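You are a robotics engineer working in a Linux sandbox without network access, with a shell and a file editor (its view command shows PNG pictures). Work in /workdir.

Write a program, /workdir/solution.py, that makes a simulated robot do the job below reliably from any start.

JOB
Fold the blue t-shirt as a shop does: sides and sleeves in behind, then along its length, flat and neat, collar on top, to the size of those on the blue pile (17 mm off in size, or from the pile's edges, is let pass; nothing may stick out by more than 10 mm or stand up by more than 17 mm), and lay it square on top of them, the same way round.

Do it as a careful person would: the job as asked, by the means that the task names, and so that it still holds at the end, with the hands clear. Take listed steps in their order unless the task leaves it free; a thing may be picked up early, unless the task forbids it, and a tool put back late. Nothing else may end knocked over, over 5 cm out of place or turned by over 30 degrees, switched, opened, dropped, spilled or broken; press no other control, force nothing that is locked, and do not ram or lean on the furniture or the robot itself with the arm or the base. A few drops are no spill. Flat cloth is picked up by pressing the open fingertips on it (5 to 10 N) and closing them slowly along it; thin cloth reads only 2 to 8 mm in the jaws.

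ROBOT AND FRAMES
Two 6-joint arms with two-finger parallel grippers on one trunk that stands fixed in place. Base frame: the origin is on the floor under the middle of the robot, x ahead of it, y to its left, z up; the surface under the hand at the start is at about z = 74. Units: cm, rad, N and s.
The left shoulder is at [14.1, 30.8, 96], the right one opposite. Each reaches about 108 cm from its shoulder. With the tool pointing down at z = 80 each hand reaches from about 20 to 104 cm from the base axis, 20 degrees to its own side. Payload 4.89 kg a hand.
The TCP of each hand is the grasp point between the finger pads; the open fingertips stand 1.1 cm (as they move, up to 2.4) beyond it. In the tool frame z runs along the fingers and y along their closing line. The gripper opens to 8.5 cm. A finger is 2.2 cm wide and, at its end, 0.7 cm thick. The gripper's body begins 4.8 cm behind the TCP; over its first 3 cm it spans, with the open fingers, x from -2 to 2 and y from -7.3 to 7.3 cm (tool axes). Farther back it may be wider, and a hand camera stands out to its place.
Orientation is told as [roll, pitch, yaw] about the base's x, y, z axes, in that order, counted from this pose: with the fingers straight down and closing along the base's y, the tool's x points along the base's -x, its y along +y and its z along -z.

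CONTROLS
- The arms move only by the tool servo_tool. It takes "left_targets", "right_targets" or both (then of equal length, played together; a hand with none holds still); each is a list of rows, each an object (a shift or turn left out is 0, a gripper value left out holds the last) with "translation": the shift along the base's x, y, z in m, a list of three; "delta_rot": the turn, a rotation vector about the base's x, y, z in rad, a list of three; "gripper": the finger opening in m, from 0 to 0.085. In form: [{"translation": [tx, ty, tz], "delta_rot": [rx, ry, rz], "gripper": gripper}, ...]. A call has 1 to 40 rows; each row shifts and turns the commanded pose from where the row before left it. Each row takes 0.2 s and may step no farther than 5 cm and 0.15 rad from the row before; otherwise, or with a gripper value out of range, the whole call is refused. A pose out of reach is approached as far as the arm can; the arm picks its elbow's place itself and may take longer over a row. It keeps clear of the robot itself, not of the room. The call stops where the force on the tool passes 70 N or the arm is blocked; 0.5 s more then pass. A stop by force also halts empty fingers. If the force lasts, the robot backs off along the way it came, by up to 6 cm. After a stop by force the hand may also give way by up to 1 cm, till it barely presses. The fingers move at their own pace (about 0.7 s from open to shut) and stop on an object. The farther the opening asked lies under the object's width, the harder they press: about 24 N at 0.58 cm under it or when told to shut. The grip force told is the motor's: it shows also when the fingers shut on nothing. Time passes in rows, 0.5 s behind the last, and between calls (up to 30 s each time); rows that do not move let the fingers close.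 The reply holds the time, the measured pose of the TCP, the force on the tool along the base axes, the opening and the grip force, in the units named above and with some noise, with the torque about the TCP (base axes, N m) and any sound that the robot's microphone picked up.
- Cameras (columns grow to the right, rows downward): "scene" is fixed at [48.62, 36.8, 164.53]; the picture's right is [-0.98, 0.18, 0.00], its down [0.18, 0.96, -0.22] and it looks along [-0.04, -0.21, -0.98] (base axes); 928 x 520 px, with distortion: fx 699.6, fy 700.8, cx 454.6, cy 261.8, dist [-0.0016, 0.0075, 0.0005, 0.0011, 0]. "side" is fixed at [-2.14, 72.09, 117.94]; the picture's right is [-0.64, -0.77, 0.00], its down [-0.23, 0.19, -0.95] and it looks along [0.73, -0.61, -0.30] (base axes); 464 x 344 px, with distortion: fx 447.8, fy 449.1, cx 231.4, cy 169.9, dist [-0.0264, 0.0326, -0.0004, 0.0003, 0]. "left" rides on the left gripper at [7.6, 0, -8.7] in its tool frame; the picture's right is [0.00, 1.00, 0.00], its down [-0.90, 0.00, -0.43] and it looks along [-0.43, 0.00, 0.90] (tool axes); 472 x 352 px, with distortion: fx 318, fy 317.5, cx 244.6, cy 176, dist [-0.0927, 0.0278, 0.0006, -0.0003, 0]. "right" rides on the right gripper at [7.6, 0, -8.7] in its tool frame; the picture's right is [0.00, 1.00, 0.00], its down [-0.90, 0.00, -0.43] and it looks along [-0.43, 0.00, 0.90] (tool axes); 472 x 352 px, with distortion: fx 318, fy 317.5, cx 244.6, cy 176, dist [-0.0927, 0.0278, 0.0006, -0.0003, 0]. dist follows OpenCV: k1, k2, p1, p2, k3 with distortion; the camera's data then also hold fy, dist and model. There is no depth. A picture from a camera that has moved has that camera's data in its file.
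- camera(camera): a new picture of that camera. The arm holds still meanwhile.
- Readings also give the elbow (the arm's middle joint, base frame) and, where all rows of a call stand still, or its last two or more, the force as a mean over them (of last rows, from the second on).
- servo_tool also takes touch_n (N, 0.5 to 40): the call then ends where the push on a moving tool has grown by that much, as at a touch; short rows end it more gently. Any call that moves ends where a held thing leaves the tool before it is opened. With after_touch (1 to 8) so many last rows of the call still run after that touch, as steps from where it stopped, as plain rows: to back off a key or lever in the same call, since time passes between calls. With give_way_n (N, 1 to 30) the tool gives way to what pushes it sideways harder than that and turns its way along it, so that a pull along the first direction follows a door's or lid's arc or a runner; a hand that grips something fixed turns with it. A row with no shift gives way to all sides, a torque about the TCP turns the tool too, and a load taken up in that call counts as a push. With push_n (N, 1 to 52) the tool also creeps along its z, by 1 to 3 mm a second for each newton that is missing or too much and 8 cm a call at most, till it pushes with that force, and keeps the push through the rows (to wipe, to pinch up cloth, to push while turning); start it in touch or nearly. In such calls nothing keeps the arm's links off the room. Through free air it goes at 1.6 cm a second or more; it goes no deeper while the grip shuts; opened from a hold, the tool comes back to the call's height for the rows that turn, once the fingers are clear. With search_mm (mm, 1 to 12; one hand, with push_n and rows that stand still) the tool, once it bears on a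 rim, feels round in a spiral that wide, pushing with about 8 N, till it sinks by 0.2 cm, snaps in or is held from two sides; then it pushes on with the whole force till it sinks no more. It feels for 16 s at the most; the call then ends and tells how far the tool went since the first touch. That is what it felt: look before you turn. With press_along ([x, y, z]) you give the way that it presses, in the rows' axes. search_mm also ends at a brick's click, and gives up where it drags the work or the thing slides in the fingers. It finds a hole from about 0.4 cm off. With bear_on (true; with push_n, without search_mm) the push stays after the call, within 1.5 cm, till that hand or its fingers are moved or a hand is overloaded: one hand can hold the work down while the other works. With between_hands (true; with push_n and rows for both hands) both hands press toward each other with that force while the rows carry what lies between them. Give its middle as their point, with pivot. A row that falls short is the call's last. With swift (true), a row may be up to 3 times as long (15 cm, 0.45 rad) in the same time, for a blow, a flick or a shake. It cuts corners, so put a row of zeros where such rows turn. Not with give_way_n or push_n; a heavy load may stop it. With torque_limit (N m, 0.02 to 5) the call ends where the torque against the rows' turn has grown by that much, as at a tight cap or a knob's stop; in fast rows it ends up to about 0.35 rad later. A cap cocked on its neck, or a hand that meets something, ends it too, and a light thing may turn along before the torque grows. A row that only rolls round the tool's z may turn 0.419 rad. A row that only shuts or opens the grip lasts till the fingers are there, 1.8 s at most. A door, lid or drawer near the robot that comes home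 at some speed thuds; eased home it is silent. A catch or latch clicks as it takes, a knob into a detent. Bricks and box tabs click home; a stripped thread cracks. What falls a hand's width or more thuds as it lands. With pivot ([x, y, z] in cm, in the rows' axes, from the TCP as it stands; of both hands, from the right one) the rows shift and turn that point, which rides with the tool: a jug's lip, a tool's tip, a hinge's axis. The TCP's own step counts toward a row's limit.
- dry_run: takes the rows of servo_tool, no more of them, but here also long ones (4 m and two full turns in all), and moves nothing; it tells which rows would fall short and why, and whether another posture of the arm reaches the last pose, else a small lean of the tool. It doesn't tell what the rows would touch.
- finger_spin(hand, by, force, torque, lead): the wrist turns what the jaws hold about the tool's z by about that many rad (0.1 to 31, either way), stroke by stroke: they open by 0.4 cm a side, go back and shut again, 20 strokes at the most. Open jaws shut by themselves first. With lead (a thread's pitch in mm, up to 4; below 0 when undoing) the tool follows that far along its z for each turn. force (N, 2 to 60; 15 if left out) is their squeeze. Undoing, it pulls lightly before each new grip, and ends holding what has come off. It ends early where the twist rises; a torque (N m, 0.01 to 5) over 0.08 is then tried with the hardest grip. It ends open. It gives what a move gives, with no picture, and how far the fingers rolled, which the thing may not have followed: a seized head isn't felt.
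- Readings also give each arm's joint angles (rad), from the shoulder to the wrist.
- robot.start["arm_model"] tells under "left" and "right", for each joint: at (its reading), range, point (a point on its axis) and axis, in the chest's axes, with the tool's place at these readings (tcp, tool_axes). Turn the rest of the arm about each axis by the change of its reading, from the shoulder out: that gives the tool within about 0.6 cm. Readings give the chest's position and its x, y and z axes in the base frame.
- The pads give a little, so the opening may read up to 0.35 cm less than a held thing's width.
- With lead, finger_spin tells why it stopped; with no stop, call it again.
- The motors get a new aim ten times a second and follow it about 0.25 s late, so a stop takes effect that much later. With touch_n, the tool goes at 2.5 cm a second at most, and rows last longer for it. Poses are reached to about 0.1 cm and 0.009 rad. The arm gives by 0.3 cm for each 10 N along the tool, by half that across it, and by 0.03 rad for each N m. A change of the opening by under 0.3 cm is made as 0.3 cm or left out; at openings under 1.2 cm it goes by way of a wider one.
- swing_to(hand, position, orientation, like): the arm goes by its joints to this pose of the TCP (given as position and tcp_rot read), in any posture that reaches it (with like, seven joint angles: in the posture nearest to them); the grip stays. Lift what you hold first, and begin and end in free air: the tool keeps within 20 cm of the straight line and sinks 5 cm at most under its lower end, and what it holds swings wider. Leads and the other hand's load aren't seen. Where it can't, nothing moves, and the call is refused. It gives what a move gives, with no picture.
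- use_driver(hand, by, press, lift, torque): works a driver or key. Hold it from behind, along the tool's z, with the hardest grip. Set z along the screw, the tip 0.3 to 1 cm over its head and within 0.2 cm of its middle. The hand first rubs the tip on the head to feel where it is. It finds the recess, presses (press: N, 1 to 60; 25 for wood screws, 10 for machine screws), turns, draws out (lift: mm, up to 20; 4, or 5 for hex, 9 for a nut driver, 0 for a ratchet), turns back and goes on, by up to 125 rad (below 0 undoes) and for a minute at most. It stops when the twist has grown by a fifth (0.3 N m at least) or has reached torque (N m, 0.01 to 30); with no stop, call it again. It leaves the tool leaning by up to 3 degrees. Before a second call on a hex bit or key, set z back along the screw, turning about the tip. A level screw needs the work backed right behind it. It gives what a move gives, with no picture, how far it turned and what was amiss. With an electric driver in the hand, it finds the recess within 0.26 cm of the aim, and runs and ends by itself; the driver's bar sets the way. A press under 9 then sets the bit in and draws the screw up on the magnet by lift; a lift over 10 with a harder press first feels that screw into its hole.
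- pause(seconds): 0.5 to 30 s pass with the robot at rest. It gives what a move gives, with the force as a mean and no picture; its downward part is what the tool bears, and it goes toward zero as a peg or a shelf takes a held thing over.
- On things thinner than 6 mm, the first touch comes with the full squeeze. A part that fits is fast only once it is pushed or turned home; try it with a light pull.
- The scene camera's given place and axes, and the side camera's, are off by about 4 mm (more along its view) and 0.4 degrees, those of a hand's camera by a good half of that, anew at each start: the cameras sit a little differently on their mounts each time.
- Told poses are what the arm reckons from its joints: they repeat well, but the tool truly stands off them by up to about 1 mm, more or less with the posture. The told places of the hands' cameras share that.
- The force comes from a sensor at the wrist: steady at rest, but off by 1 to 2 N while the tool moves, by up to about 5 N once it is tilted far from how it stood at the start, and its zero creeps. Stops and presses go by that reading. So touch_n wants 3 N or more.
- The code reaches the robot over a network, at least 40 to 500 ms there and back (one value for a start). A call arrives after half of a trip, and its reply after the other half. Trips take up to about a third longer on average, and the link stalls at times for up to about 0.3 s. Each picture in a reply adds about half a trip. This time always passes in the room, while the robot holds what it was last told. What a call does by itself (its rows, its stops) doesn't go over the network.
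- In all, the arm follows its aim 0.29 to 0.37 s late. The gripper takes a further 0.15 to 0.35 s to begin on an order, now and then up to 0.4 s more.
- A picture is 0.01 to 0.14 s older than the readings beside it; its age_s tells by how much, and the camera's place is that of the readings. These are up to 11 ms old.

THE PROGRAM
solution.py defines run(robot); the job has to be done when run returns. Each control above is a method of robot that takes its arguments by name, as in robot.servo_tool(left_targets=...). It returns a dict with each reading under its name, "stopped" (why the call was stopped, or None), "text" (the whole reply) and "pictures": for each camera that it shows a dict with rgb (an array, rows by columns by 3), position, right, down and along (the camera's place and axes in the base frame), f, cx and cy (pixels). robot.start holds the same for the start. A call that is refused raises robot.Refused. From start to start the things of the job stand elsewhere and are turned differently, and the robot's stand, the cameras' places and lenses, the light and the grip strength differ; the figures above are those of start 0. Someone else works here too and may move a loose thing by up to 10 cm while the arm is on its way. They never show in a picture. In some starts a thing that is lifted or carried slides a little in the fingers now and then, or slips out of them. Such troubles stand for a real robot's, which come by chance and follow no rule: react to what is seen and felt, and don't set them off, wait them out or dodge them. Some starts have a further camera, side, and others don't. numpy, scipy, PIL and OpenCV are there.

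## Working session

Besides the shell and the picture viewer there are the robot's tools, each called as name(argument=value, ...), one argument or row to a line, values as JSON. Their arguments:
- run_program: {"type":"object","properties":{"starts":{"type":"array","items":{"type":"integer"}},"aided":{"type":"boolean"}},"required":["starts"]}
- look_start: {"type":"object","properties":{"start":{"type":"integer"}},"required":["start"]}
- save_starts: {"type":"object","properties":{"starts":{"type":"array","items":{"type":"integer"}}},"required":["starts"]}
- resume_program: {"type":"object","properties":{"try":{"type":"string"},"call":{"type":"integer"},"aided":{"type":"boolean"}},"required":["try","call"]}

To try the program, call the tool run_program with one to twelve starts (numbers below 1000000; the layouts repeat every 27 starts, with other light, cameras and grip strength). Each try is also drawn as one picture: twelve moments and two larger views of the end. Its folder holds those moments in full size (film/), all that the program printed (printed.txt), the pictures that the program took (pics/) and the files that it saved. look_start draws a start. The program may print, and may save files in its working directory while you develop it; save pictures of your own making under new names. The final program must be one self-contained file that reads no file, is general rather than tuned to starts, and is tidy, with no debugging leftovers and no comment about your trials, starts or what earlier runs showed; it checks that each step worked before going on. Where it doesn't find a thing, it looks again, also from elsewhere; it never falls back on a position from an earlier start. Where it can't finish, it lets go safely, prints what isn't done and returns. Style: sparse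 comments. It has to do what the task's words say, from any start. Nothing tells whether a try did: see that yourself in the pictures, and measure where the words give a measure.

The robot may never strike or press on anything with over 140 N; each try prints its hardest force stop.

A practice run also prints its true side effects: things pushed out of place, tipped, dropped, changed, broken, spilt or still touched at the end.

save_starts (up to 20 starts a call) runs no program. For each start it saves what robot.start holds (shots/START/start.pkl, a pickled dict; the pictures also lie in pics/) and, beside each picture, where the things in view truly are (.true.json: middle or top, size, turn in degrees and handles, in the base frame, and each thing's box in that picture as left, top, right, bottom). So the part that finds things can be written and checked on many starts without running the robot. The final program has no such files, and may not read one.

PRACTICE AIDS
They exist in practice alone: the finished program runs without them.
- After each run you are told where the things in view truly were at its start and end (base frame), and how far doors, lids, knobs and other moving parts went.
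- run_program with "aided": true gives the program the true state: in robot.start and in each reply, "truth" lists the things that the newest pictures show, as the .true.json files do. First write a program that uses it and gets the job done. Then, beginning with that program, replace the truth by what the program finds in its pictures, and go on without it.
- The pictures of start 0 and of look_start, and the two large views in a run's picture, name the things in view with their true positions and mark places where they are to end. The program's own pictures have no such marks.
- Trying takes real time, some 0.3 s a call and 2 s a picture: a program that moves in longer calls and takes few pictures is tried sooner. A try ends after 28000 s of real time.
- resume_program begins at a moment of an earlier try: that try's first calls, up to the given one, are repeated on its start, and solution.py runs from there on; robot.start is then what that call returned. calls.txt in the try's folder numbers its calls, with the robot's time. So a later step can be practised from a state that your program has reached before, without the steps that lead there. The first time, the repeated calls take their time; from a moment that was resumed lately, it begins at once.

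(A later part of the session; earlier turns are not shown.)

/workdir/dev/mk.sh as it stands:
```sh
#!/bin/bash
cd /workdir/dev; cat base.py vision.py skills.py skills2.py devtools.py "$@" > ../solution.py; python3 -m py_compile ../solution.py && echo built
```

View /workdir/tmp/s3.png

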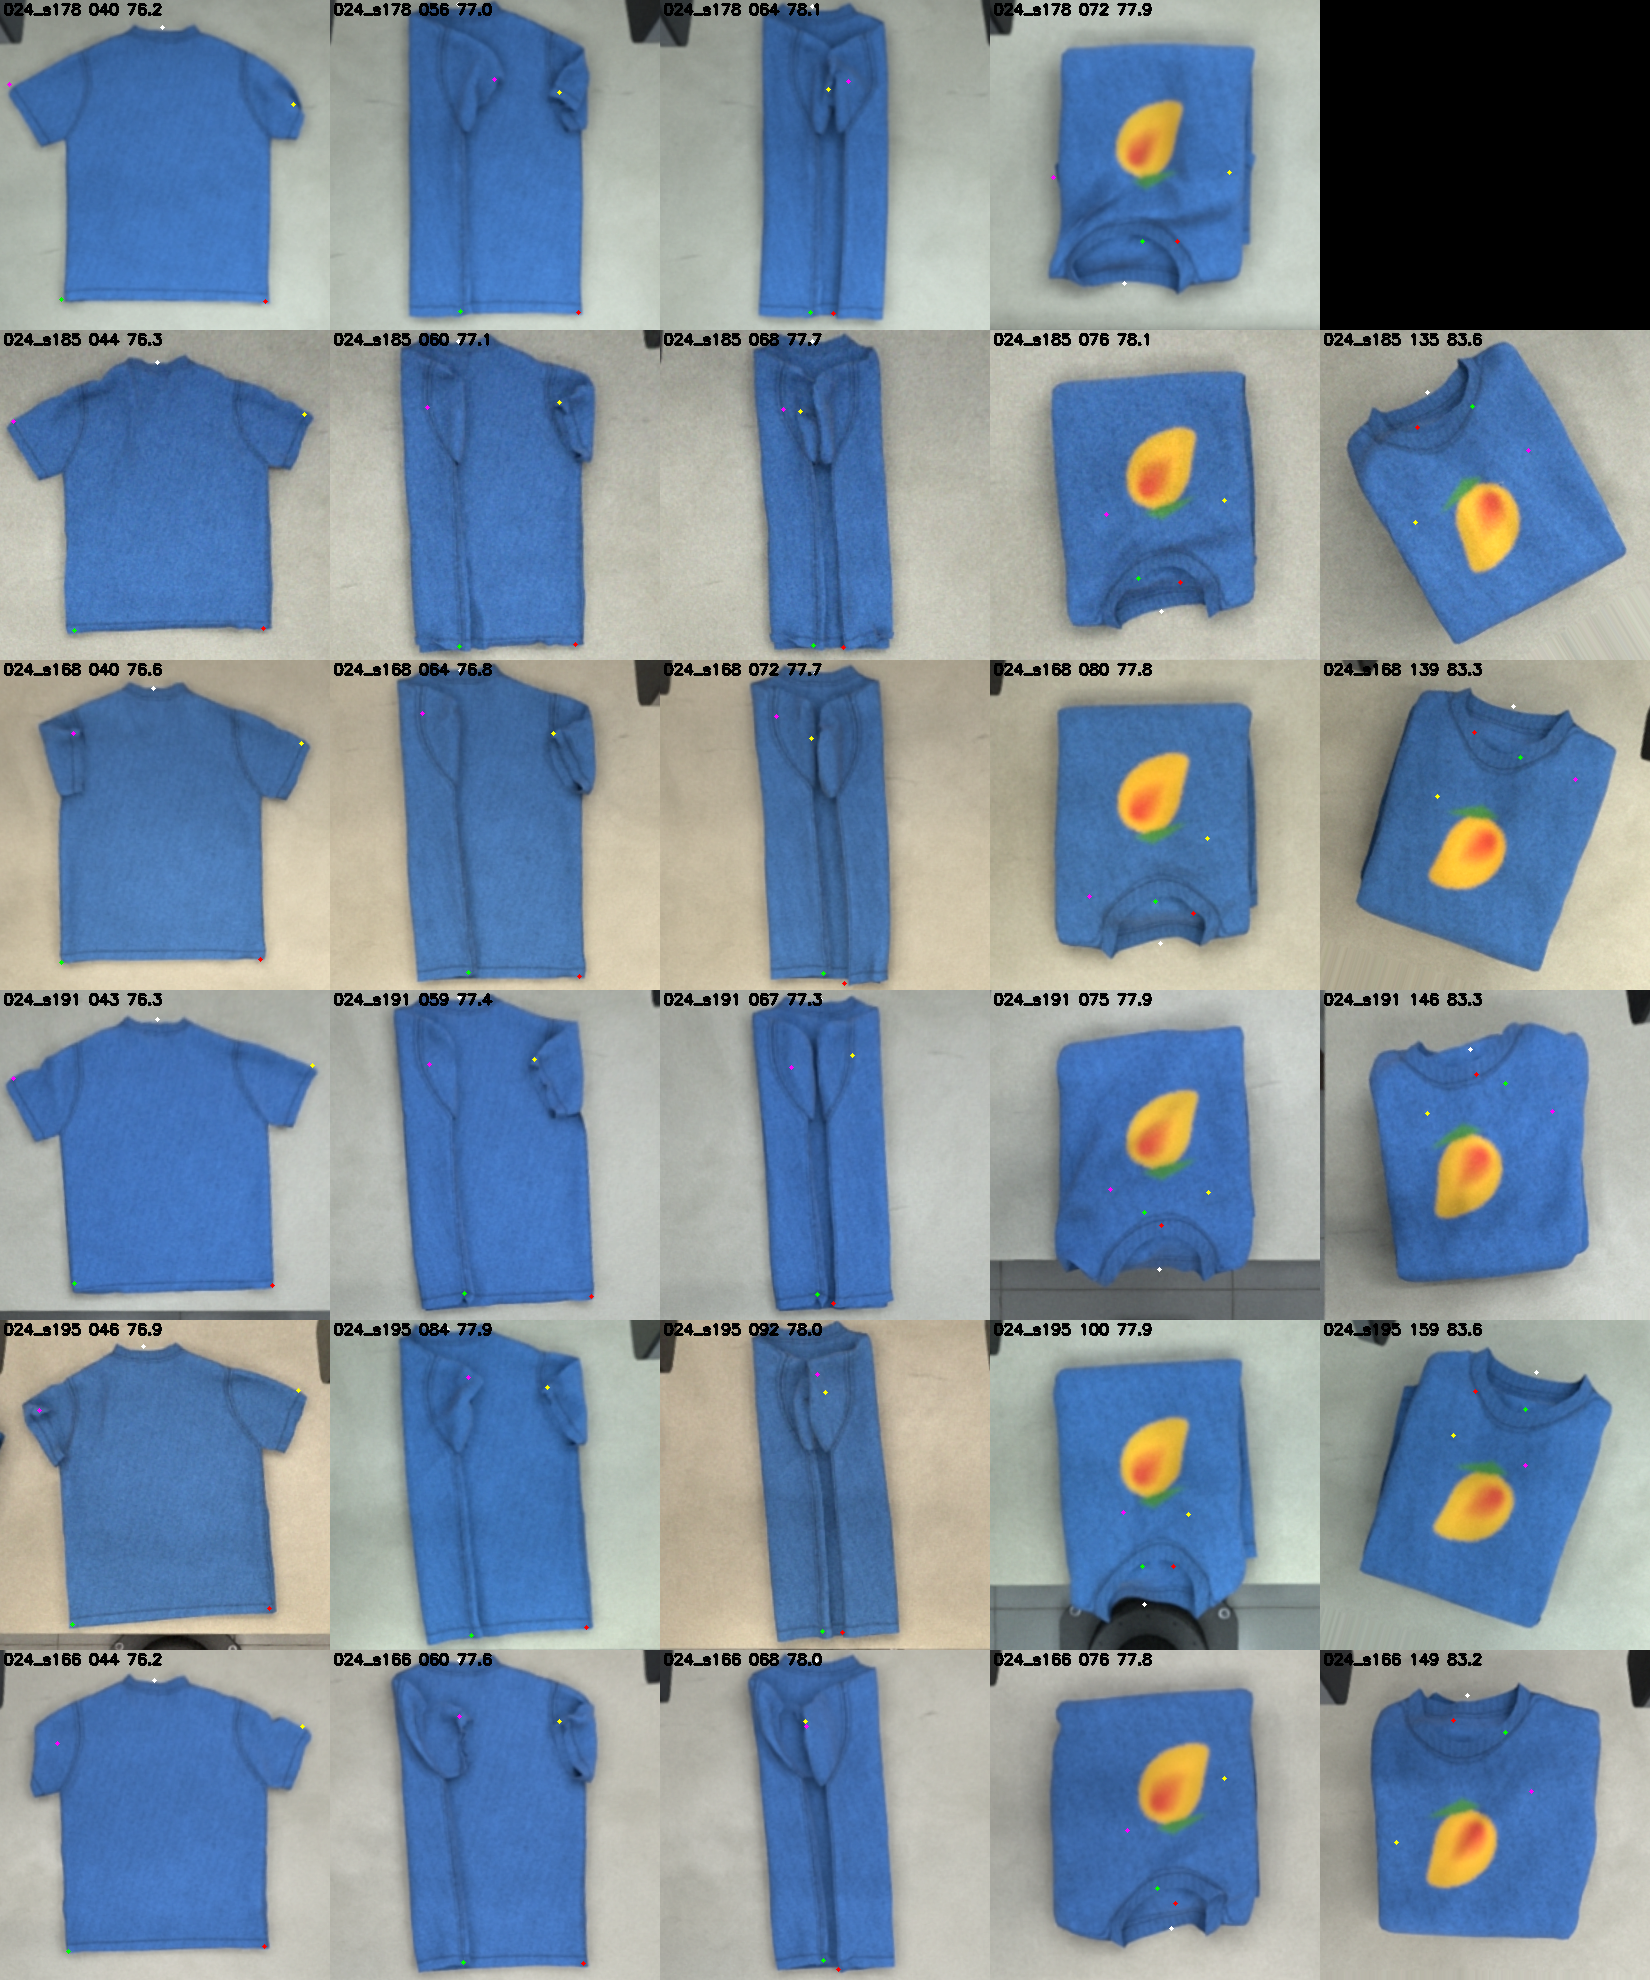

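View /workdir/tmp/s1.png

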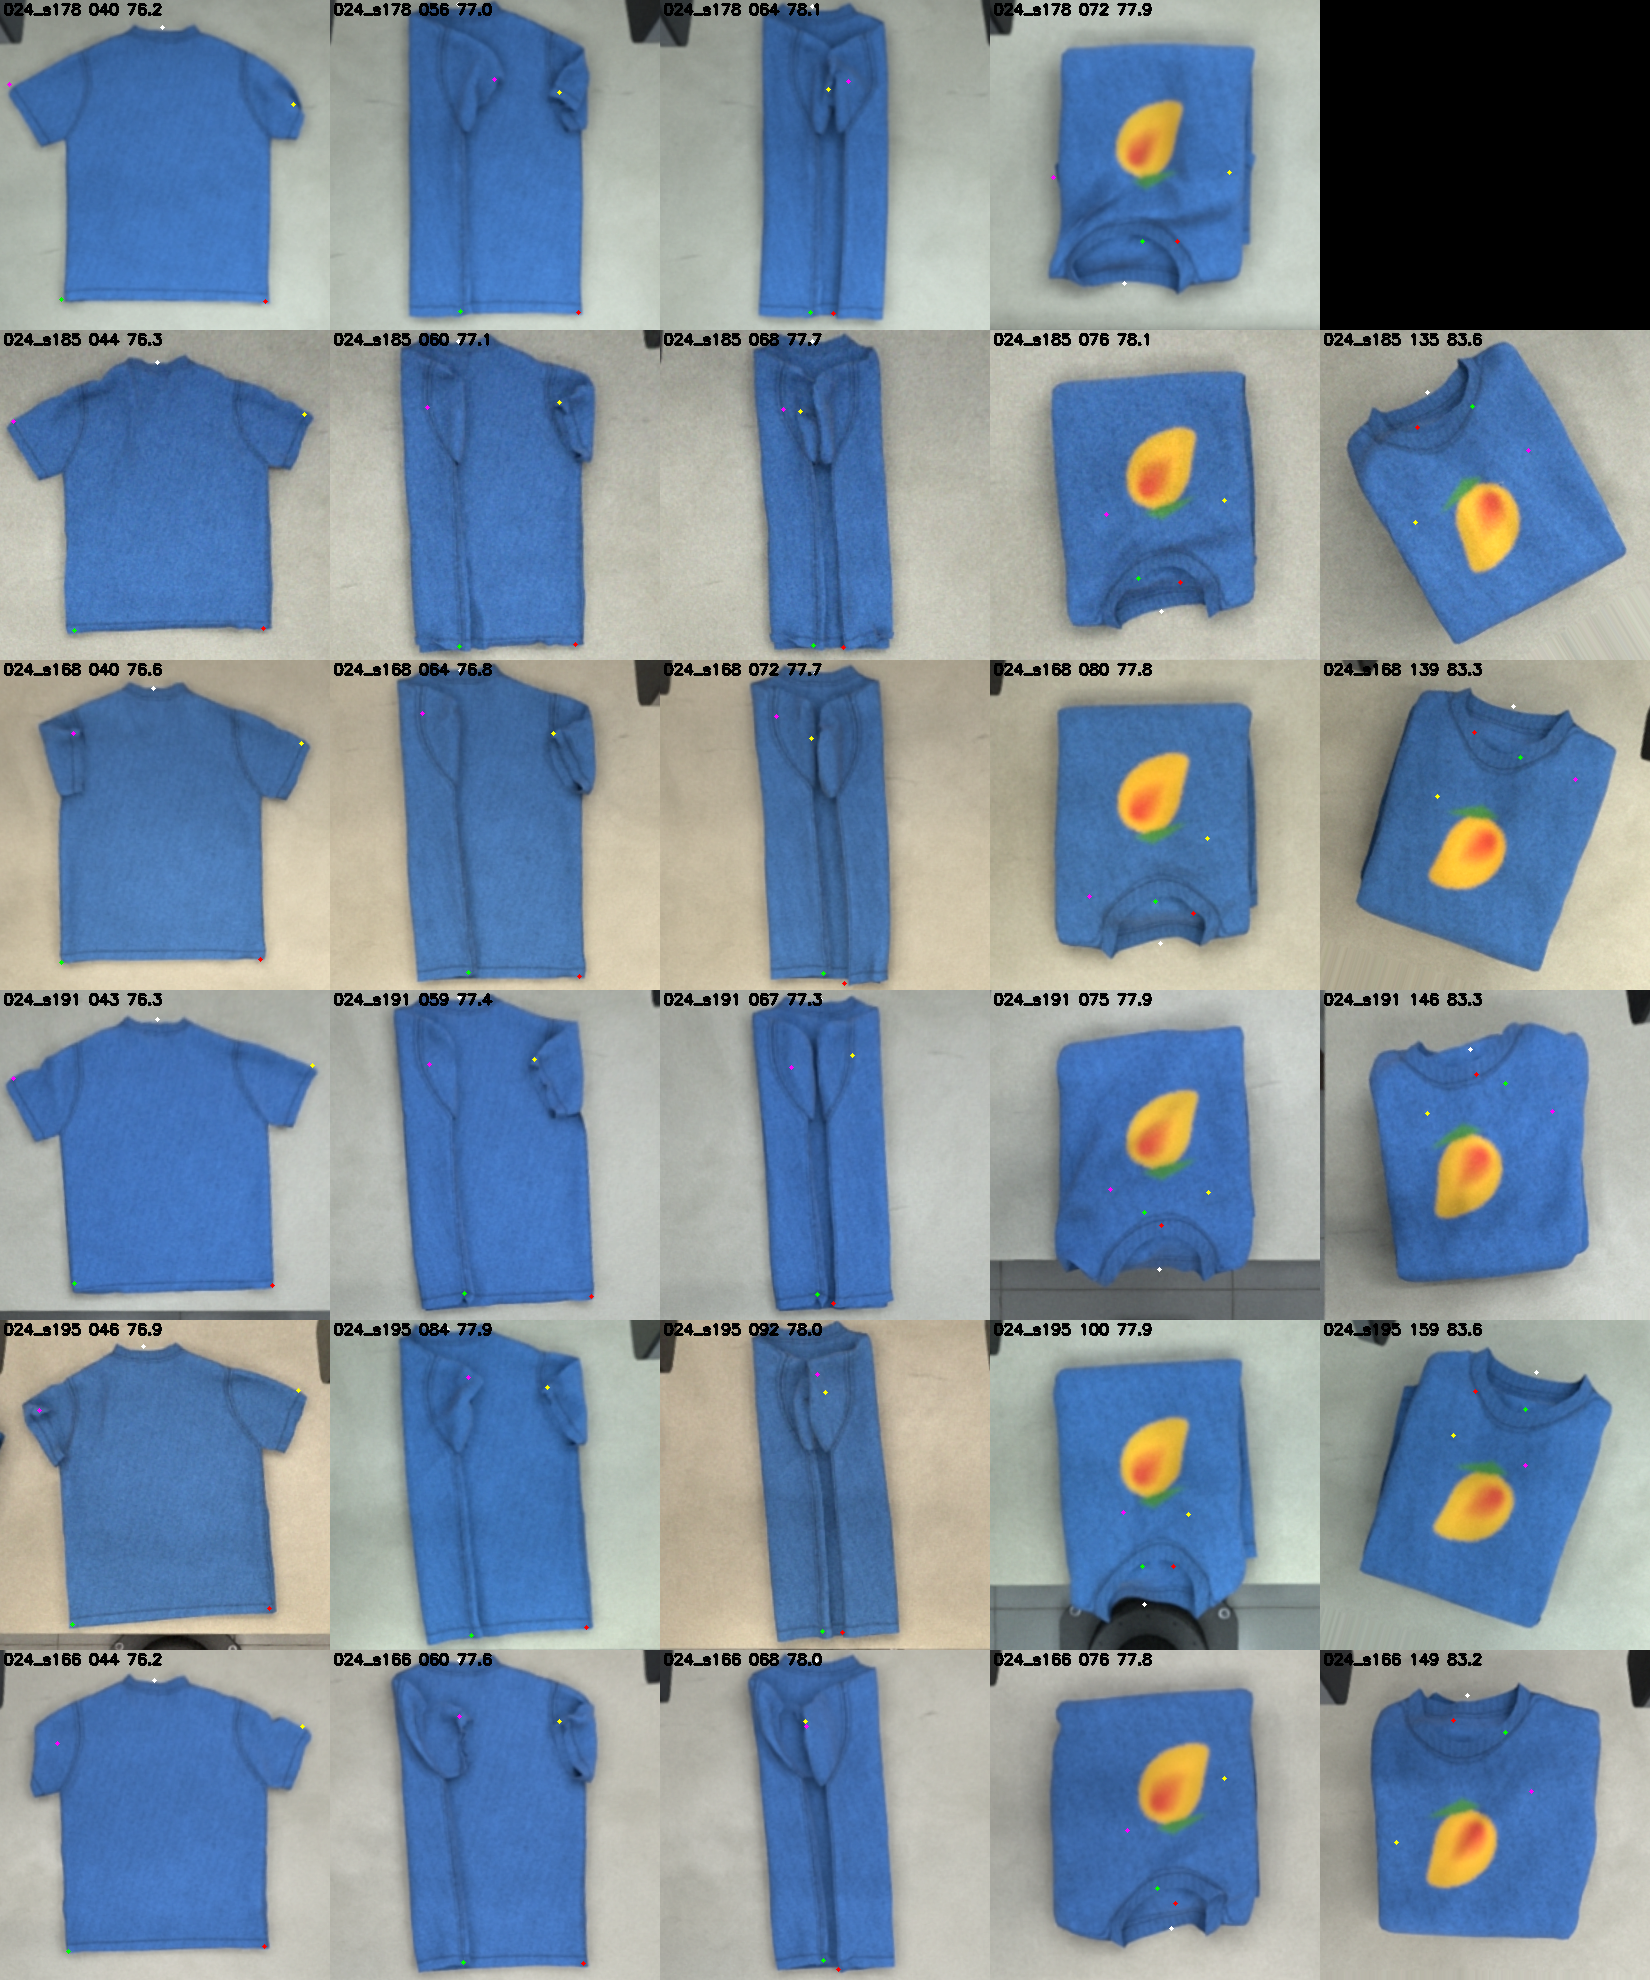

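```bash
cd /workdir; ls runs | tail -5; wc -l src/*.py; cat src/c_job.py
```

```text
024_start180
024_start185
024_start187
024_start191
024_start195
  325 src/a_rig.py
  186 src/b_sight.py
  748 src/c_job.py
   83 src/dev.py
  108 src/mock.py
   34 src/stereo.py
   20 src/v1.py
   75 src/view.py
 1579 total


SHIRT_LENGTH = 42.5
HEM_WIDTH = 30.8
BODY_WIDTH = 32.2
SLEEVE_ROW = 32.0
FOLD_TWISTS = (0, 0.25, -0.25, 0.5, -0.5)
ATTEMPTS = 4

# Drawing the folded shirt onto the pile widens it, turns it and shifts its upper half; these make up for that.
SIDE_ALLOWANCE = -0.45
LENGTH_ALLOWANCE = 1.8
SKEW = 1.0
DRAG_TURN = 0.085
DRAG_LAG = 2.2
DRAG_OPENING = 5.5


def stances(across, twists=(0.0,)):
    """(cost, R) for tools that close about along across, upright or leant about that line."""
    for twist, lean, half in itertools.product(twists, np.arange(-4, 5), (0, np.pi)):
        yaw = wrap(bearing(across) - np.pi / 2 + twist + half)
        yield abs(twist) + 0.25 * abs(lean) + 0.08 * abs(yaw), spin(UP, yaw) @ DOWN @ spin([0, 1, 0], 0.16 * lean)


def pinch_job(xy, inward, opening, level=0.0):
    """Ways that pinch the cloth at xy, that far above the table, and lift it."""
    job = []
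    for cost, R in stances(inward, (0, 0.3, -0.3, 0.6, -0.6, 0.9, -0.9, 1.25, -1.25, 1.57)):
        poses = footing(xy, R, opening), footing(xy, R), footing(xy, R)
        job.append((cost, [(p + (level + lift) * UP, R) for (p, _), lift in zip(poses, (0, 0, 7))]))
    return job


def fold_job(edge, inward, beyond, drift, twists, land, bite, opening, scoop, wipe):
    """Ways that pinch the cloth's edge, take it over a crease that far in and stroke it down."""
    grip, arm = edge + bite * inward, beyond - bite
    axis = cross(at(inward, 0), -UP)
    job = []
    for (cost, upright), last in itertools.product(stances(inward, twists), (0.5, 0.2, -0.1)):
        closing = upright[:2, 1] * np.sign(upright[:2, 1] @ inward)
        R = spin(cross(at(closing, 0), UP), scoop) @ upright
        floor = TABLE + 1.1 * abs(upright[2, 0])
        way = [footing(grip - (opening / 2 - 1.5 * scoop) * closing, R, opening), footing(grip - 0.15 * closing, R)]
        for s in np.linspace(0, 1, 7)[1:]:
            cos = np.cos(np.pi * s)
            xy = grip + arm * (1 - cos * (0.75 + 0.25 * abs(cos))) * inward + min(2 * s, 1) * drift
            z = floor + 0.8 * arm * np.sin(np.pi * s) + land * s
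            way.append(tip_pose(at(xy, z), spin(axis, s * (last + scoop)) @ R))
        R = spin(axis, min(last, 0)) @ upright
        way += [tip_pose(at(xy + d * inward, floor + z), R)
                for d, z in ((0, wipe), (bite + 1.5, wipe), (bite + 2.5, 6))]
        job.append((cost + 2 * (0.5 - last), way))
    return job


def widths(patch, shirt, rows):
    return patch.extent(shirt, 0, 1, rows) + patch.extent(shirt, 0, -1, rows)


def lies_flat(patch, shirt, slack):
    """Tells whether the shirt lies on its front with its full width, its shoulders and its sleeves out."""
    missing = BODY_WIDTH - widths(patch, shirt, np.arange(2, 21))
    shoulders = patch.extent(shirt, 1, 1, [-12, -7.5, -4, 4, 7.5, 12]) / SHIRT_LENGTH
    sleeves = [patch.extent(shirt, 0, side, np.arange(26, 34)).max() for side in (1, -1)]
    log("flat?", missing[::3], shirt.length, shoulders, np.array(sleeves), patch.area)  #D
    return (patch.motif is None and abs(shirt.along[0]) > 0.96 and shirt.length > SHIRT_LENGTH - 1.0 - slack / 2
            and abs(missing).mean() < 0.55 + slack and abs(missing).max() < 1.1 + slack
            and min(sleeves) > 0.4 * SHIRT_LENGTH and (shoulders > [0.85, 0.89, 0.94, 0.94, 0.89, 0.85]).all())


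def loose_corners(patch, trail):
    """Two corners of a shirt that was laid down trailing that way, at the end that hung free."""
    if trail is not None:
        tips = patch.tips()
        free = tips[tips @ trail > (tips @ trail).min() + 6]
        for among, angles in ((free, (0.8, -0.8)), (tips, (0, 1.75))):
            corners = [among[(among @ heading(bearing(trail) + angle)).argmax()] for angle in angles]
            if norm(corners[0] - corners[1]) > 20:
                return corners
    return patch.ends()


class Folder:
    def __init__(self, robot):
        self.rig = Rig(robot)
        self.edge = self.pile = self.spot = self.seen_at = self.trail = None
        self.plain = {}
        self.misses = 0
        self.slack = 0.0
        self.on_pile = False

    # Looking

    def plan(self, hand, middle, z, hide_pile=True, pic=None, **size):
        rig = self.rig
        pic = pic or rig.picture(hand)
        blocks = finger_blocks(rig.pose(hand), rig.opening(hand))
        if hide_pile and self.pile:
            blocks.append(np.array([at(xy, h) for xy in self.pile.corners(1.2) for h in (TABLE, self.pile.top)]))
        plan = Plan(pic, unhidden(pic, blocks), middle, z, self.plain.get(hand), **size)
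        self.plain[hand] = plan.plain
        return plan

    def viewpoint(self, hand, target, height, ahead=AHEAD):
        """(how far it stands back, pose) of the nearest view from above that the hand can take."""
        home = unit(self.rig.arm[hand].base[:2] - target)
        aim = at(target + 0.12 * height * ahead, TABLE)
        for back in sorted(np.arange(-20, 70, 2.0), key=abs):
            p, R = camera_pose(at(target + back * home, TABLE + height), aim, ahead)
            if all(self.rig.balls(hand, (p + d * at(-home, 1), R)) is not None for d in (-1, 1)):
                return abs(back), (p, R)
        return np.inf, self.rig.home(hand)

    def hover(self, target, height, ahead):
        """Sets a hand over a place, to look down on it, while the other keeps out of the way; gives the hand."""
        views = {hand: self.viewpoint(hand, target, height, ahead) for hand in HANDS}
        hand = min(HANDS, key=lambda h: views[h][0] - 0.1 * SIDE[h] * (target[1] + 12))
        self.rig.travel({hand: views[hand][1], OTHER[hand]: self.rig.home(OTHER[hand], target[1])}, grip=OPEN)
        return hand

    def look(self, target, height, z, ahead=AHEAD, **options):
        return self.plan(self.hover(target, height, ahead), target, z, **options)

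    def find(self, guess, height, z, what="shirt", **options):
        """The patch of cloth nearest to guess, looked at again from elsewhere till all of it shows."""
        for rise, shift in ((0, (0, 0)), (4, (0, 0)), (10, (4, -6)), (16, (-4, 8))):
            patches = self.look(guess + shift, min(height + rise, 72), z, **options).patches()
            if patches:
                patch = min(patches, key=lambda p: norm(p.middle - guess))
                if patch.whole:
                    return patch
                guess = patch.middle
        if not patches:
            raise Trouble(f"the {what} is not to be seen")
        return patch

    def shirt(self, height=62.0, z=0.4):
        patch = self.find(self.seen_at, height, TABLE + z)
        self.seen_at = patch.middle
        return patch

    def survey(self):
        """Finds the table's near edge, the pile and the loose shirt, and picks the spot to work on."""
        things, edges = [], []
        for out, left, right in ((0, 50, -10), (34, 50, -10), (22, 85, 20), (22, 5, -60)):
            x = max(38.0, self.edge + out) if self.edge else 38.0 + out / 2
            places = {"left": np.array([x, left]), "right": np.array([x, right])}
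            self.rig.travel({hand: self.viewpoint(hand, places[hand], 62.0)[1] for hand in HANDS}, grip=OPEN)
            for hand in HANDS:
                pic = self.rig.picture(hand)
                edges.append(self.plan(hand, places[hand] + [12, 0], TABLE, pic=pic, half=48, cell=0.4).near_edge())
                things += self.plan(hand, places[hand] + [12, 0], TABLE + 4, pic=pic, half=56, cell=0.3).patches()
            log("survey", np.array(edges), [(np.round(t.middle).tolist(), int(t.area), bool(t.whole), t.motif is not None, round(float(t.squareness), 2)) for t in things])  #D
            if max(edges)[0] > 0.1:
                self.edge = max(edges)[1]
                self.rig.wall = self.edge + FREE_DEPTH
            pile = max((t for t in things if t.motif is not None), key=lambda t: t.squareness + t.whole, default=None)
            loose = [t for t in things if pile and norm(t.middle - pile.middle) > 17]
            if self.edge and loose:
                self.seen_at = max(loose, key=lambda t: t.area).middle
                self.measure_pile(pile.middle)
                y = min(0.0, self.pile.corners()[:, 1].min() - 29)
                clear_of_arms = 18 + np.sqrt(max(29 ** 2 - max(30 - abs(y), 0) ** 2, 16 ** 2))
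                self.spot = np.array([max(np.clip(46, self.edge + 2.5, self.edge + 9), clear_of_arms), y])
                log("edge, spot", self.edge, self.spot)  #D
                return
        raise Trouble("the table, the pile and the shirt were not all found")

    def measure_pile(self, guess):
        """Measures the pile's top shirt; its height comes from two views of its motif."""
        def view(target, height, z, **options):
            patch = self.find(target, height, z, "pile", hide_pile=False, **options)
            if patch.motif is None:
                raise Trouble("the pile's top shirt doesn't show")
            return patch

        if self.pile is None:
            aside = self.look(guess + [0, -16], 50.0, TABLE + 5, hide_pile=False).patches()
            above = view(guess, 50.0, TABLE + 5)
            aside = [p for p in aside if p.motif is not None and norm(p.motif - above.motif) < 6]
            if not aside:
                raise Trouble("the pile's height can't be told")
            top = crossing(above, aside[0])[2] + 0.7
            box = above.box(above.middle - above.motif)
        else:
            top, box = self.pile.top, self.pile
        for _ in range(3):
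            patch = view(box.middle, top - TABLE + 34, top - 1.7, ahead=box.along if box.along[0] > 0 else -box.along)
            before, box = box, patch.box(patch.middle - patch.motif)
            if norm(box.middle - before.middle) < 3:
                break
        box.top = top
        self.pile = box
        self.rig.pile = Box(box.middle, box.along, box.width + 1.5, box.length + 1.5, top)
        log("pile", box.middle, np.degrees(bearing(box.along)), box.width, box.length, top, box.local(patch.motif))  #D

    def bump(self, box):
        """How far the highest part of the folded shirt on box stands over the rest, and its place in the box."""
        rig = self.rig
        ahead = box.along * np.sign(box.along[0])
        hand = self.hover(box.middle, box.top - TABLE + 33, ahead)
        p, R = rig.pose(hand)
        views = []
        for forth, aside in ((0, 0), (-3, 5), (2, 6), (2, -6), (-3, -5)):
            pose = p + at(forth * ahead + aside * perp(ahead), 0), R
            if rig.balls(hand, pose) is not None and rig.move({hand: [pose] * 2}):
                pic = rig.picture(hand)
                views.append((pic, unhidden(pic, finger_blocks(rig.pose(hand), OPEN))))
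        if len(views) < 2:
            raise Trouble("the folded shirt can't be seen from enough sides")
        u, v, z = relief(views, box)
        log("bump", z.max() - np.median(z), np.median(z) - box.top, u[z.argmax()], v[z.argmax()], len(views))  #D
        return z.max() - np.median(z), np.array([u[z.argmax()], v[z.argmax()]])

    def unmoved(self, patch, hand, xy):
        """Tells whether the cloth under the hand still lies as it did in patch."""
        plan = self.plan(hand, xy, patch.plan.z, half=10)
        near = plan.seen & (norm(plan.xy - xy) < 5.5)
        changed = (plan.cloth != (patch.plan.sample(patch.mask, plan.xy) > 0.5))[near]
        log("changed", float(changed.mean()) if changed.size else None, changed.size)  #D
        return changed.sum() <= 0.3 * changed.size

    # Handling

    def press(self, ways, opening, patch, push):
        """Sets the open fingertips on the first pose of each way; gives the rows that bring the push to that force.

        Gives None if the cloth no longer lies as it did in patch."""
        rig = self.rig
        others = {OTHER[h]: rig.park(h, way) for h, way in ways.items()}
        rig.travel({**others, **{h: (way[0][0] + 6 * UP, way[0][1]) for h, way in ways.items()}}, grip=opening)
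        hand, way = next(iter(ways.items()))
        if patch and not self.unmoved(patch, hand, way[1][0][:2]):
            return self.press(ways, opening, None, push) if norm(self.shirt().middle - patch.middle) < 1.2 else None
        zero = {h: rig.push(h) for h in ways}
        rig.move({h: [(way[0][0] + d * UP, way[0][1]) for d in (1.0, 0.12)] for h, way in ways.items()}, speed=2.5)
        return {h: [nudge(np.clip(0.035 * (rig.push(h) - zero[h] - push), -0.25, 0.8) * UP)] for h in ways}

    def grasp(self, ways, opening, patch=None, push=6.5, least=0.08):
        """Presses the open fingertips on the first pose of each way and shuts them on the way to the second."""
        rows = self.press(ways, opening, patch, push)
        if rows is None:
            return False
        openings = np.linspace(opening, 0, 6)
        for h, ((p, R), (q, _), *_) in ways.items():
            tips = np.linspace(p + tip_length(opening) * R[:, 2], q + tip_length(0) * R[:, 2], 6)
            shifts = np.diff(tips - tip_length(openings)[:, None] * R[:, 2], axis=0)
            rows[h] += [*(nudge(d, gripper=w / 100) for d, w in zip(shifts, openings[1:])), nudge(0)]
        self.rig.servo(rows)
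        if all(self.rig.holds(h, least) for h in ways):
            return True
        self.let_go(ways, opening)
        return False

    def let_go(self, hands, opening=4.0):
        poses = {h: self.rig.pose(h) for h in hands}
        ways = {h: [(p + lift * UP, R) for lift in (0.1, 0.2, 0.3, 0.4, 6)] for h, (p, R) in poses.items()}
        self.rig.move(ways, grip=opening)

    def set_down(self):
        """Lowers what the hands still hold, drawing it out along the table, and lets it go."""
        rig = self.rig
        poses = {h: rig.pose(h) for h in HANDS if rig.opening(h) < 2.5}
        self.trail = None
        if poses and self.spot is not None:
            x, _, z = np.mean([p for p, _ in poses.values()], 0)
            near, drop = self.spot[0], max(z - self.pile.top - 4, 0)
            end = np.clip(x + 0.8 * drop * np.sign(near + 21 - x), near, max(x, near + 36)) if drop else x
            rig.move({h: [rig.reaching(h, p + [end - x, 0, -drop], R)] for h, (p, R) in poses.items()})
            self.let_go(poses)

    def carry(self, ways, speed, **options):
        """Moves hands that hold cloth and checks that they still do."""
        arrived = self.rig.move(ways, speed, **options)
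        if not all(map(self.rig.holds, ways)) or not (arrived or "touch_n" in options):
            self.set_down()
            raise Trouble("the shirt slipped from the fingers or the arm was stopped")

    def release(self, ways, opening=3.0):
        """Opens the fingers and goes on through the last three poses of each way."""
        self.rig.move({h: [self.rig.pose(h)] * 3 + way[-3:] for h, way in ways.items()}, speed=1.5, grip=opening)
< truncated lines 298-497 >
...de, sleeve), patch.extent(shirt, 0, side, sleeve + 1.4))
        rows = np.array([2.0, sleeve[(out + 0.35 * sleeve).argmax()]])
        for attempt in range(5):
            beyond = patch.extent(shirt, 0, side, rows) - creases
            log("beyond", side, beyond, rows)  #D
            if beyond.max() < 3:
                return patch
            opening = 2.8 + 0.7 * attempt
            ways = self.rig.choose([
                fold_job(shirt.place(side * (crease + b), v), -side * shirt.across, b, drift * shirt.along, FOLD_TWISTS,
                         land=1.3 + thick, bite=1.8 + 0.4 * attempt, opening=opening, scoop=0.1, wipe=1.8 + thick)
                for v, crease, b, drift, thick in zip(rows, creases, beyond, (-0.35, 0.35), (0, 0.5)) if b >= 3])
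            if ways is None:
                raise Trouble("the hands can't reach the shirt's side")
            self.fold(ways, patch, opening, 3.0)
            patch = self.in_place(patch, shirt, -side)
        raise Trouble("a side of the shirt could not be folded in")

    def fold_sides(self, patch, shirt):
        """Folds the sleeves, the left side and the right one in, so that the strip narrows a little toward the hem."""
        half = self.pile.width / 2 + SIDE_ALLOWANCE
        patch = self.fold_sleeves(patch, shirt)
        patch = self.fold_side(patch, shirt, 1, half - np.array([0.6, 0.1]))
        rows = np.linspace(0.07, 0.82, 30) * SHIRT_LENGTH
        slope, shift = np.polyfit(rows, patch.extent(shirt, 0, 1, rows) - half + 0.1, 1)
        log("first crease", slope, shift)  #D
        shirt = Box(shirt.place(shift, 0), shirt.along + slope * shirt.across)
        patch = self.fold_side(patch, shirt, -1, half - np.array([1.15, 0.5]))
        strip = patch.box(shirt.along)
        rows = np.linspace(-15, 15, 7)
        log("widths", widths(patch, strip, rows))  #D
        if abs(widths(patch, strip, rows) - 2 * half - 0.03 * rows).max() > 1.7 + self.slack:
            raise Trouble("the sides were not folded in evenly")
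        return patch, strip

    def fold_length(self, patch, strip):
        """Folds the collar's half over the hem's; gives the patch and box of the folded shirt."""
        for _ in range(5):
            log("strip", strip.middle, np.degrees(bearing(strip.along)), strip.width, strip.length)  #D
            crease = max(strip.length, SHIRT_LENGTH + 0.4) - strip.length / 2 - self.pile.length - LENGTH_ALLOWANCE
            jobs = []
            for side in (1, -1):
                u = side * (min(patch.extent(strip, 0, side, strip.length / 2 - 6), strip.width / 2) - 1.8)
                v = patch.extent(strip, 1, 1, u)
                outward = side * np.sign(strip.across[1]) * np.array([0, 0.25, 0.5])
                jobs.append(fold_job(strip.place(u, v), -strip.along, v - crease, (0.35 * side + SKEW) * strip.across,
                                     twists=outward, land=2.2, bite=4.0, opening=5.2, scoop=0.15, wipe=2.2))
            ways = self.rig.choose(jobs)
            if ways is None:
                self.shove(patch)
            elif self.fold(ways, patch, 5.2, 4.0):
                self.seen_at = strip.place(0, crease - self.pile.length / 2)
                patch, box = self.folded()
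                if self.bump(box)[0] > 2.1 + self.slack:
                    raise Trouble("the folded shirt isn't flat")
                return patch, box
            patch = self.shirt(58.0)
            strip = patch.box(strip.along)
        raise Trouble("the shirt could not be folded along its length")

    def folded(self, slack=0.0):
        """Looks at the folded shirt and checks its size and shape; gives its patch and box."""
        patch = self.shirt(42.0, 1.4)
        if patch.motif is None:
            raise Trouble("the folded shirt doesn't show its front")
        box = patch.box(patch.middle - patch.motif)
        beyond = (abs(box.local(patch.outline)) - [box.width / 2, box.length / 2]).max()
        log("package", box.middle, np.degrees(bearing(box.along)), box.width, box.length, box.local(patch.motif), patch.squareness, beyond)  #D
        off = max(abs(box.width + 0.4 - self.pile.width), abs(box.length - 0.4 - self.pile.length))
        slack += self.slack
        if off > 1.3 + slack or beyond > 0.75 + slack or patch.squareness < 0.865 - 0.04 * slack:
            raise Trouble("the folded shirt isn't of the pile's size and shape")
        return patch, box

    # Stacking

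    def drag_job(self, box):
        """Ways that pinch the middle of the edge that faces the pile and draw the shirt onto the pile."""
        pile, u = self.goal(), box.width / 2 - 3.5
        grip, end = box.place(u, 0.2), pile.place(u + DRAG_LAG, -0.1)
        there = unit(end - grip)
        tips = [at(grip + 0.5 * there, TABLE + 4), at(grip + 3.5 * there, pile.top + 2.3),
                at(grip + 8.5 * there, pile.top + 6.2), at(end - 3.4 * there, pile.top + 6.2),
                at(end - 0.9 * there, pile.top + 3.1), at(end, pile.top + 1.6)]
        roll = spin(at(pile.across, 0), -0.15)
        job = []
        for tilt, side, lean in itertools.product(np.arange(0.2, 0.65, 0.1), (1, -1), np.arange(-3, 4) * 0.16):
            R, S = (pointing(at(lean * b.along - np.tan(t) * b.across, -1), bearing(b.across) + side * np.pi / 2)
                    for b, t in ((box, tilt), (pile, min(tilt, 0.35))))
            way = [footing(grip + (DRAG_OPENING / 2 * np.cos(tilt) - 0.5) * box.across, R, DRAG_OPENING),
                   footing(grip + 0.3 * box.across, R)]
            way += map(tip_pose, tips, (R, roll @ R, roll @ R, roll @ S, roll @ S, S))
            way += [(way[-1][0] + at(d * pile.across, z), S) for d, z in ((-0.45, 0.25), (-0.4, 0.4), (1.5, 6))]
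            job.append((abs(tilt - 0.5) + abs(lean) + 0.02 * abs(yaw_of(R)), way))
        return job

    def goal(self):
        """Where the shirt is aimed: on the pile, turned against the turn that it takes while it is drawn."""
        return Box(self.pile.middle, heading(bearing(self.pile.along) - DRAG_TURN), top=self.pile.top)

    def stage(self, box):
        """How far to the right of the pile's middle the shirt must lie for a hand to draw it onto the pile."""
        goal = self.goal()
        for reach in (self.pile.width + box.width) / 2 + np.arange(7, 14, 0.5):
            places = [Box(goal.place(d - reach, 0), goal.along, box.width, box.length) for d in (-0.8, 0.8)]
            if all(self.rig.choose([self.drag_job(place)]) for place in places):
                return reach
        raise Trouble("there is no room to draw the shirt onto the pile")

    def line_up(self, patch, box):
        """Turns the folded shirt the pile's way round and slides it beside it; gives its patch, box and way on."""
        for _ in range(6):
            goal, reach = self.goal(), self.stage(box)
            u, v = goal.local(box.middle)
            turn = wrap(bearing(goal.along) - bearing(box.along))
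            log("off stage", u + reach, v, turn, reach)  #D
            if abs(v) < 1.2 and abs(turn) < 0.05 and abs(u + reach) < 3:
                ways = self.rig.choose([self.drag_job(box)])
                if ways:
                    return patch, box, ways
            angle = np.arctan2(v, -u)
            first = np.sign(angle) * max(abs(angle) - np.arccos(min(reach / np.hypot(u, v), 1)), 0)
            arc = np.linspace(first, 0, int(abs(first) / 0.2 + 1.8))
            path = [goal.place(-reach * np.cos(a), reach * np.sin(a)) for a in arc]
            there = path[0] - box.middle
            if abs(turn) > 0.6:
                path, there = [], unit(there) * np.clip(norm(there) - 5, 0, 16)
            self.slide(box, [*np.linspace(box.middle, box.middle + there, 6)[1:], *path[1:]], turn)
            if path:
                self.measure_pile(goal.middle)
            patch, box = self.folded(0.6)
        raise Trouble("the folded shirt could not be lined up with the pile")

    def smooth(self, box, place, by, line, opening=OPEN):
        """Presses lightly on the shirt on box with the fingers apart along line, and strokes it; in the box's axes."""
        rig = self.rig
        by, line = (box.place(*v) - box.middle for v in (by, line))
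        ways = rig.choose([[(cost, [tip_pose(at(box.place(*place), box.top + z), R, opening) for z in (5.2, 1.3)])
                            for cost, R in stances(line)]])
        log("smooth", place, bool(ways))  #D
        for hand, way in (ways or {}).items():
            rig.travel({hand: way[0], OTHER[hand]: rig.park(hand, way)}, grip=opening)
            rig.move({hand: way[1:]}, speed=0.3, touch_n=3)
            log("touch at", rig.pose(hand)[0][2] - tip_length(opening) - box.top, rig.push(hand))  #D
            rig.servo({hand: [nudge(at(by, 0) / 3)] * 3 + [nudge(UP), nudge(4 * UP)]})

    def pat(self, side):
        """Pats one side of the shirt flush with the pile, at its fold and at its shoulder."""
        rig, pile = self.rig, self.pile
        out, on = at(side * pile.across, 0), at(pile.along, 0)
        flush = at(pile.place(side * (pile.width / 2 + 1.4), -4.5), pile.top)
        tips = [flush + d * out + v * on + z * UP for d, v, z in ((4, 0, 5.5), (0, 0, 2), (0, 7.7, 2), (4, 7.7, 2))]
        ways = rig.choose([[(cost, [tip_pose(tip, R, OPEN) for tip in tips])
                            for cost, R in stances(pile.along) if R[2, 2] < -0.99]])
        log("pat", side, bool(ways))  #D
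        for hand, way in (ways or {}).items():
            rig.travel({hand: way[0], OTHER[hand]: rig.park(hand, way)}, grip=OPEN)
            pat = [d * out for d in (0, -2, -1.2, -0.8, 0, 0, 4)]
            rig.servo({hand: [nudge(step) for step in [-3.25 * UP] * 2 + pat + [3.85 * on] * 2 + pat + [4 * UP] * 2]})

    def neaten(self):
        """Strokes the sides and the pinched shoulder flat and pats the sides flush."""
        self.smooth(self.pile, (5.5, -3.2), by=(1.3, 0), line=(0, 1))
        self.smooth(self.pile, (-6.2, -4.0), by=(-1.0, 0), line=(0, 1))
        self.smooth(self.pile, (5.2, 3.0), by=(0, 1.8), line=(1, 0), opening=4.5)
        self.pat(1)
        self.pat(-1)

    def flatten(self):
        """Strokes down what stands up from the shirt on the pile; gives the height that is left."""
        height, place = self.bump(self.pile)
        for _ in range(4):
            if height < 0.85:
                break
            outward = 0, np.copysign(1.2, place[1])
            self.smooth(self.pile, np.clip(place, -7.6, 7.6), by=outward, line=(0, 1), opening=2.0)
            height, place = self.bump(self.pile)
        return height

    def stack(self, patch, box):
        """Draws the folded shirt onto the pile by a pinch through both its halves and neatens it there."""
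        for least in (0.55, 0.5, 0.45, 0.3):
            patch, box, ways = self.line_up(patch, box)
            if self.grasp(ways, DRAG_OPENING, patch, push=5.0, least=least):
                break
            patch, box = self.folded(1.0)
            self.smooth(box, (5.5, -3.0), by=(1.2, 0), line=(0, 1))
            patch, box = self.folded(0.6)
        else:
            raise Trouble("the folded shirt could not be pinched")
        self.on_pile = True
        self.carry({h: way[2:-3] for h, way in ways.items()}, 2.5)
        self.release(ways, 3.5)
        motif = box.local(patch.motif)
        if self.misfit(motif) > 3.2:
            raise Trouble("the shirt didn't land on the pile")
        self.neaten()
        if self.flatten() > 1.3 + self.slack / 2:
            raise Trouble("the shirt doesn't lie flat on the pile")
        if self.misfit(motif) > 1.6 + self.slack / 2:
            raise Trouble("the shirt doesn't lie square on the pile")

    def misfit(self, motif):
        """How far the shirt, whose motif lay at that place of its box, is off the pile's edges or size."""
        pile = self.pile
        patch = self.find(pile.middle, pile.top - TABLE + 36, pile.top + 1.6, hide_pile=False, ahead=pile.along)
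        outline = pile.local(patch.outline)
        beyond = np.array([outline.max(0), -outline.min(0)]) - [pile.width / 2, pile.length / 2]
        box = patch.box(pile.along)  #D
        log("on pile", pile.local(box.middle), np.degrees(wrap(bearing(box.along) - bearing(pile.along))), box.width, box.length, patch.motif is not None and pile.local(patch.motif) - motif, beyond.T)  #D
        if patch.motif is None:
            return np.inf
        return max(beyond.max(), beyond.sum(0).max() - 0.6, abs(pile.local(patch.motif) - motif).max() - 0.4)

    def take_off(self):
        """Draws the shirt off the pile to the free part of the table."""
        pile = self.pile
        for attempt in range(3):
            patches = self.look(pile.place(-14, 0), 54.0, TABLE + 1).patches(40)
            beside = [p for p in patches if norm(p.middle - pile.middle) < 38]
            if beside:
                patch = max(beside, key=lambda p: p.area)
                tip = patch.outline[norm(patch.outline - pile.middle).argmax()]
                job = pinch_job(tip + (2 + attempt) * patch.inward(tip), patch.inward(tip), 5.0)
            else:
                job = pinch_job(pile.place(4 + attempt - pile.width / 2, 0), pile.across, 5.0, pile.top - TABLE + 0.6)
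            ways = self.rig.choose([job])
            log("take off", bool(beside), bool(ways))  #D
            if ways and self.grasp(ways, 5.0):
                (hand, way), = ways.items()
                self.seen_at = pile.middle + 55 * unit(self.spot + [12, -15] - pile.middle)
                self.carry({hand: [way[2], self.rig.reaching(hand, at(self.seen_at, pile.top + 8), way[2][1])]}, 3.5)
                self.set_down()
                self.on_pile = False
                return self.measure_pile(pile.middle)
        raise Trouble("the shirt lies askew on the pile and can't be taken off")

    def work(self):
        """Does the job; what doesn't come out right is spread and folded anew."""
        self.survey()
        for attempt in range(ATTEMPTS):
            self.slack = 0.2 * attempt
            self.slack += DEV_SLACK  #D
            try:
                if self.on_pile:
                    self.take_off()
                patch, shirt = self.spread(afresh=attempt > 0)
                return self.stack(*self.fold_length(*self.fold_sides(patch, shirt)))
            except Trouble as trouble:
                log("again:", str(trouble))  #D
                if attempt == ATTEMPTS - 1:
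                    raise
                self.set_down()

    def withdraw(self):
        self.set_down()
        self.rig.travel({hand: self.rig.home(hand) for hand in HANDS})


def run(robot):
    folder = Folder(robot)
    for step in (folder.work, folder.withdraw):
        try:
            step()
        except Exception as trouble:
            log("error", traceback.format_exc())  #D
            print("Not done:", trouble)
```

```bash
cd /workdir; cat src/mk.sh; cat tmp/a11.py; python3 tmp/a11.py 024 165 164
```

```text
#!/bin/bash
# mk.sh [extra.py ...] : dev build;  mk.sh final : clean build
cd /workdir/src
if [ "$1" = final ]; then cat a_rig.py b_sight.py c_job.py | grep -v '#D$' > ../solution.py; else cat a_rig.py b_sight.py c_job.py dev.py "$@" > ../solution.py; fi
python3 -m py_compile ../solution.py && echo built
import sys; sys.path.insert(0,'/workdir/src')
from view import *
# every untagged plain picture in spread / fold stages
run=sys.argv[1]; rows=[]; w=200; n=9
for s in map(int,sys.argv[2:]):
    D,by=stage_pics(f'{run}_start{s}')
    P=[d for d in D if not d.get('tag') and 'unmoved' not in d['by'] and 'measure_pile' not in d['by'] and 'survey' not in d['by'] and 'overhang' not in d['by']]
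    ims=[draw(d,28,w=w) for d in P]
    rows+=[ims[i:i+n] for i in range(0,len(ims),n)]
grid(rows,w,'/workdir/tmp/s1.png')
```

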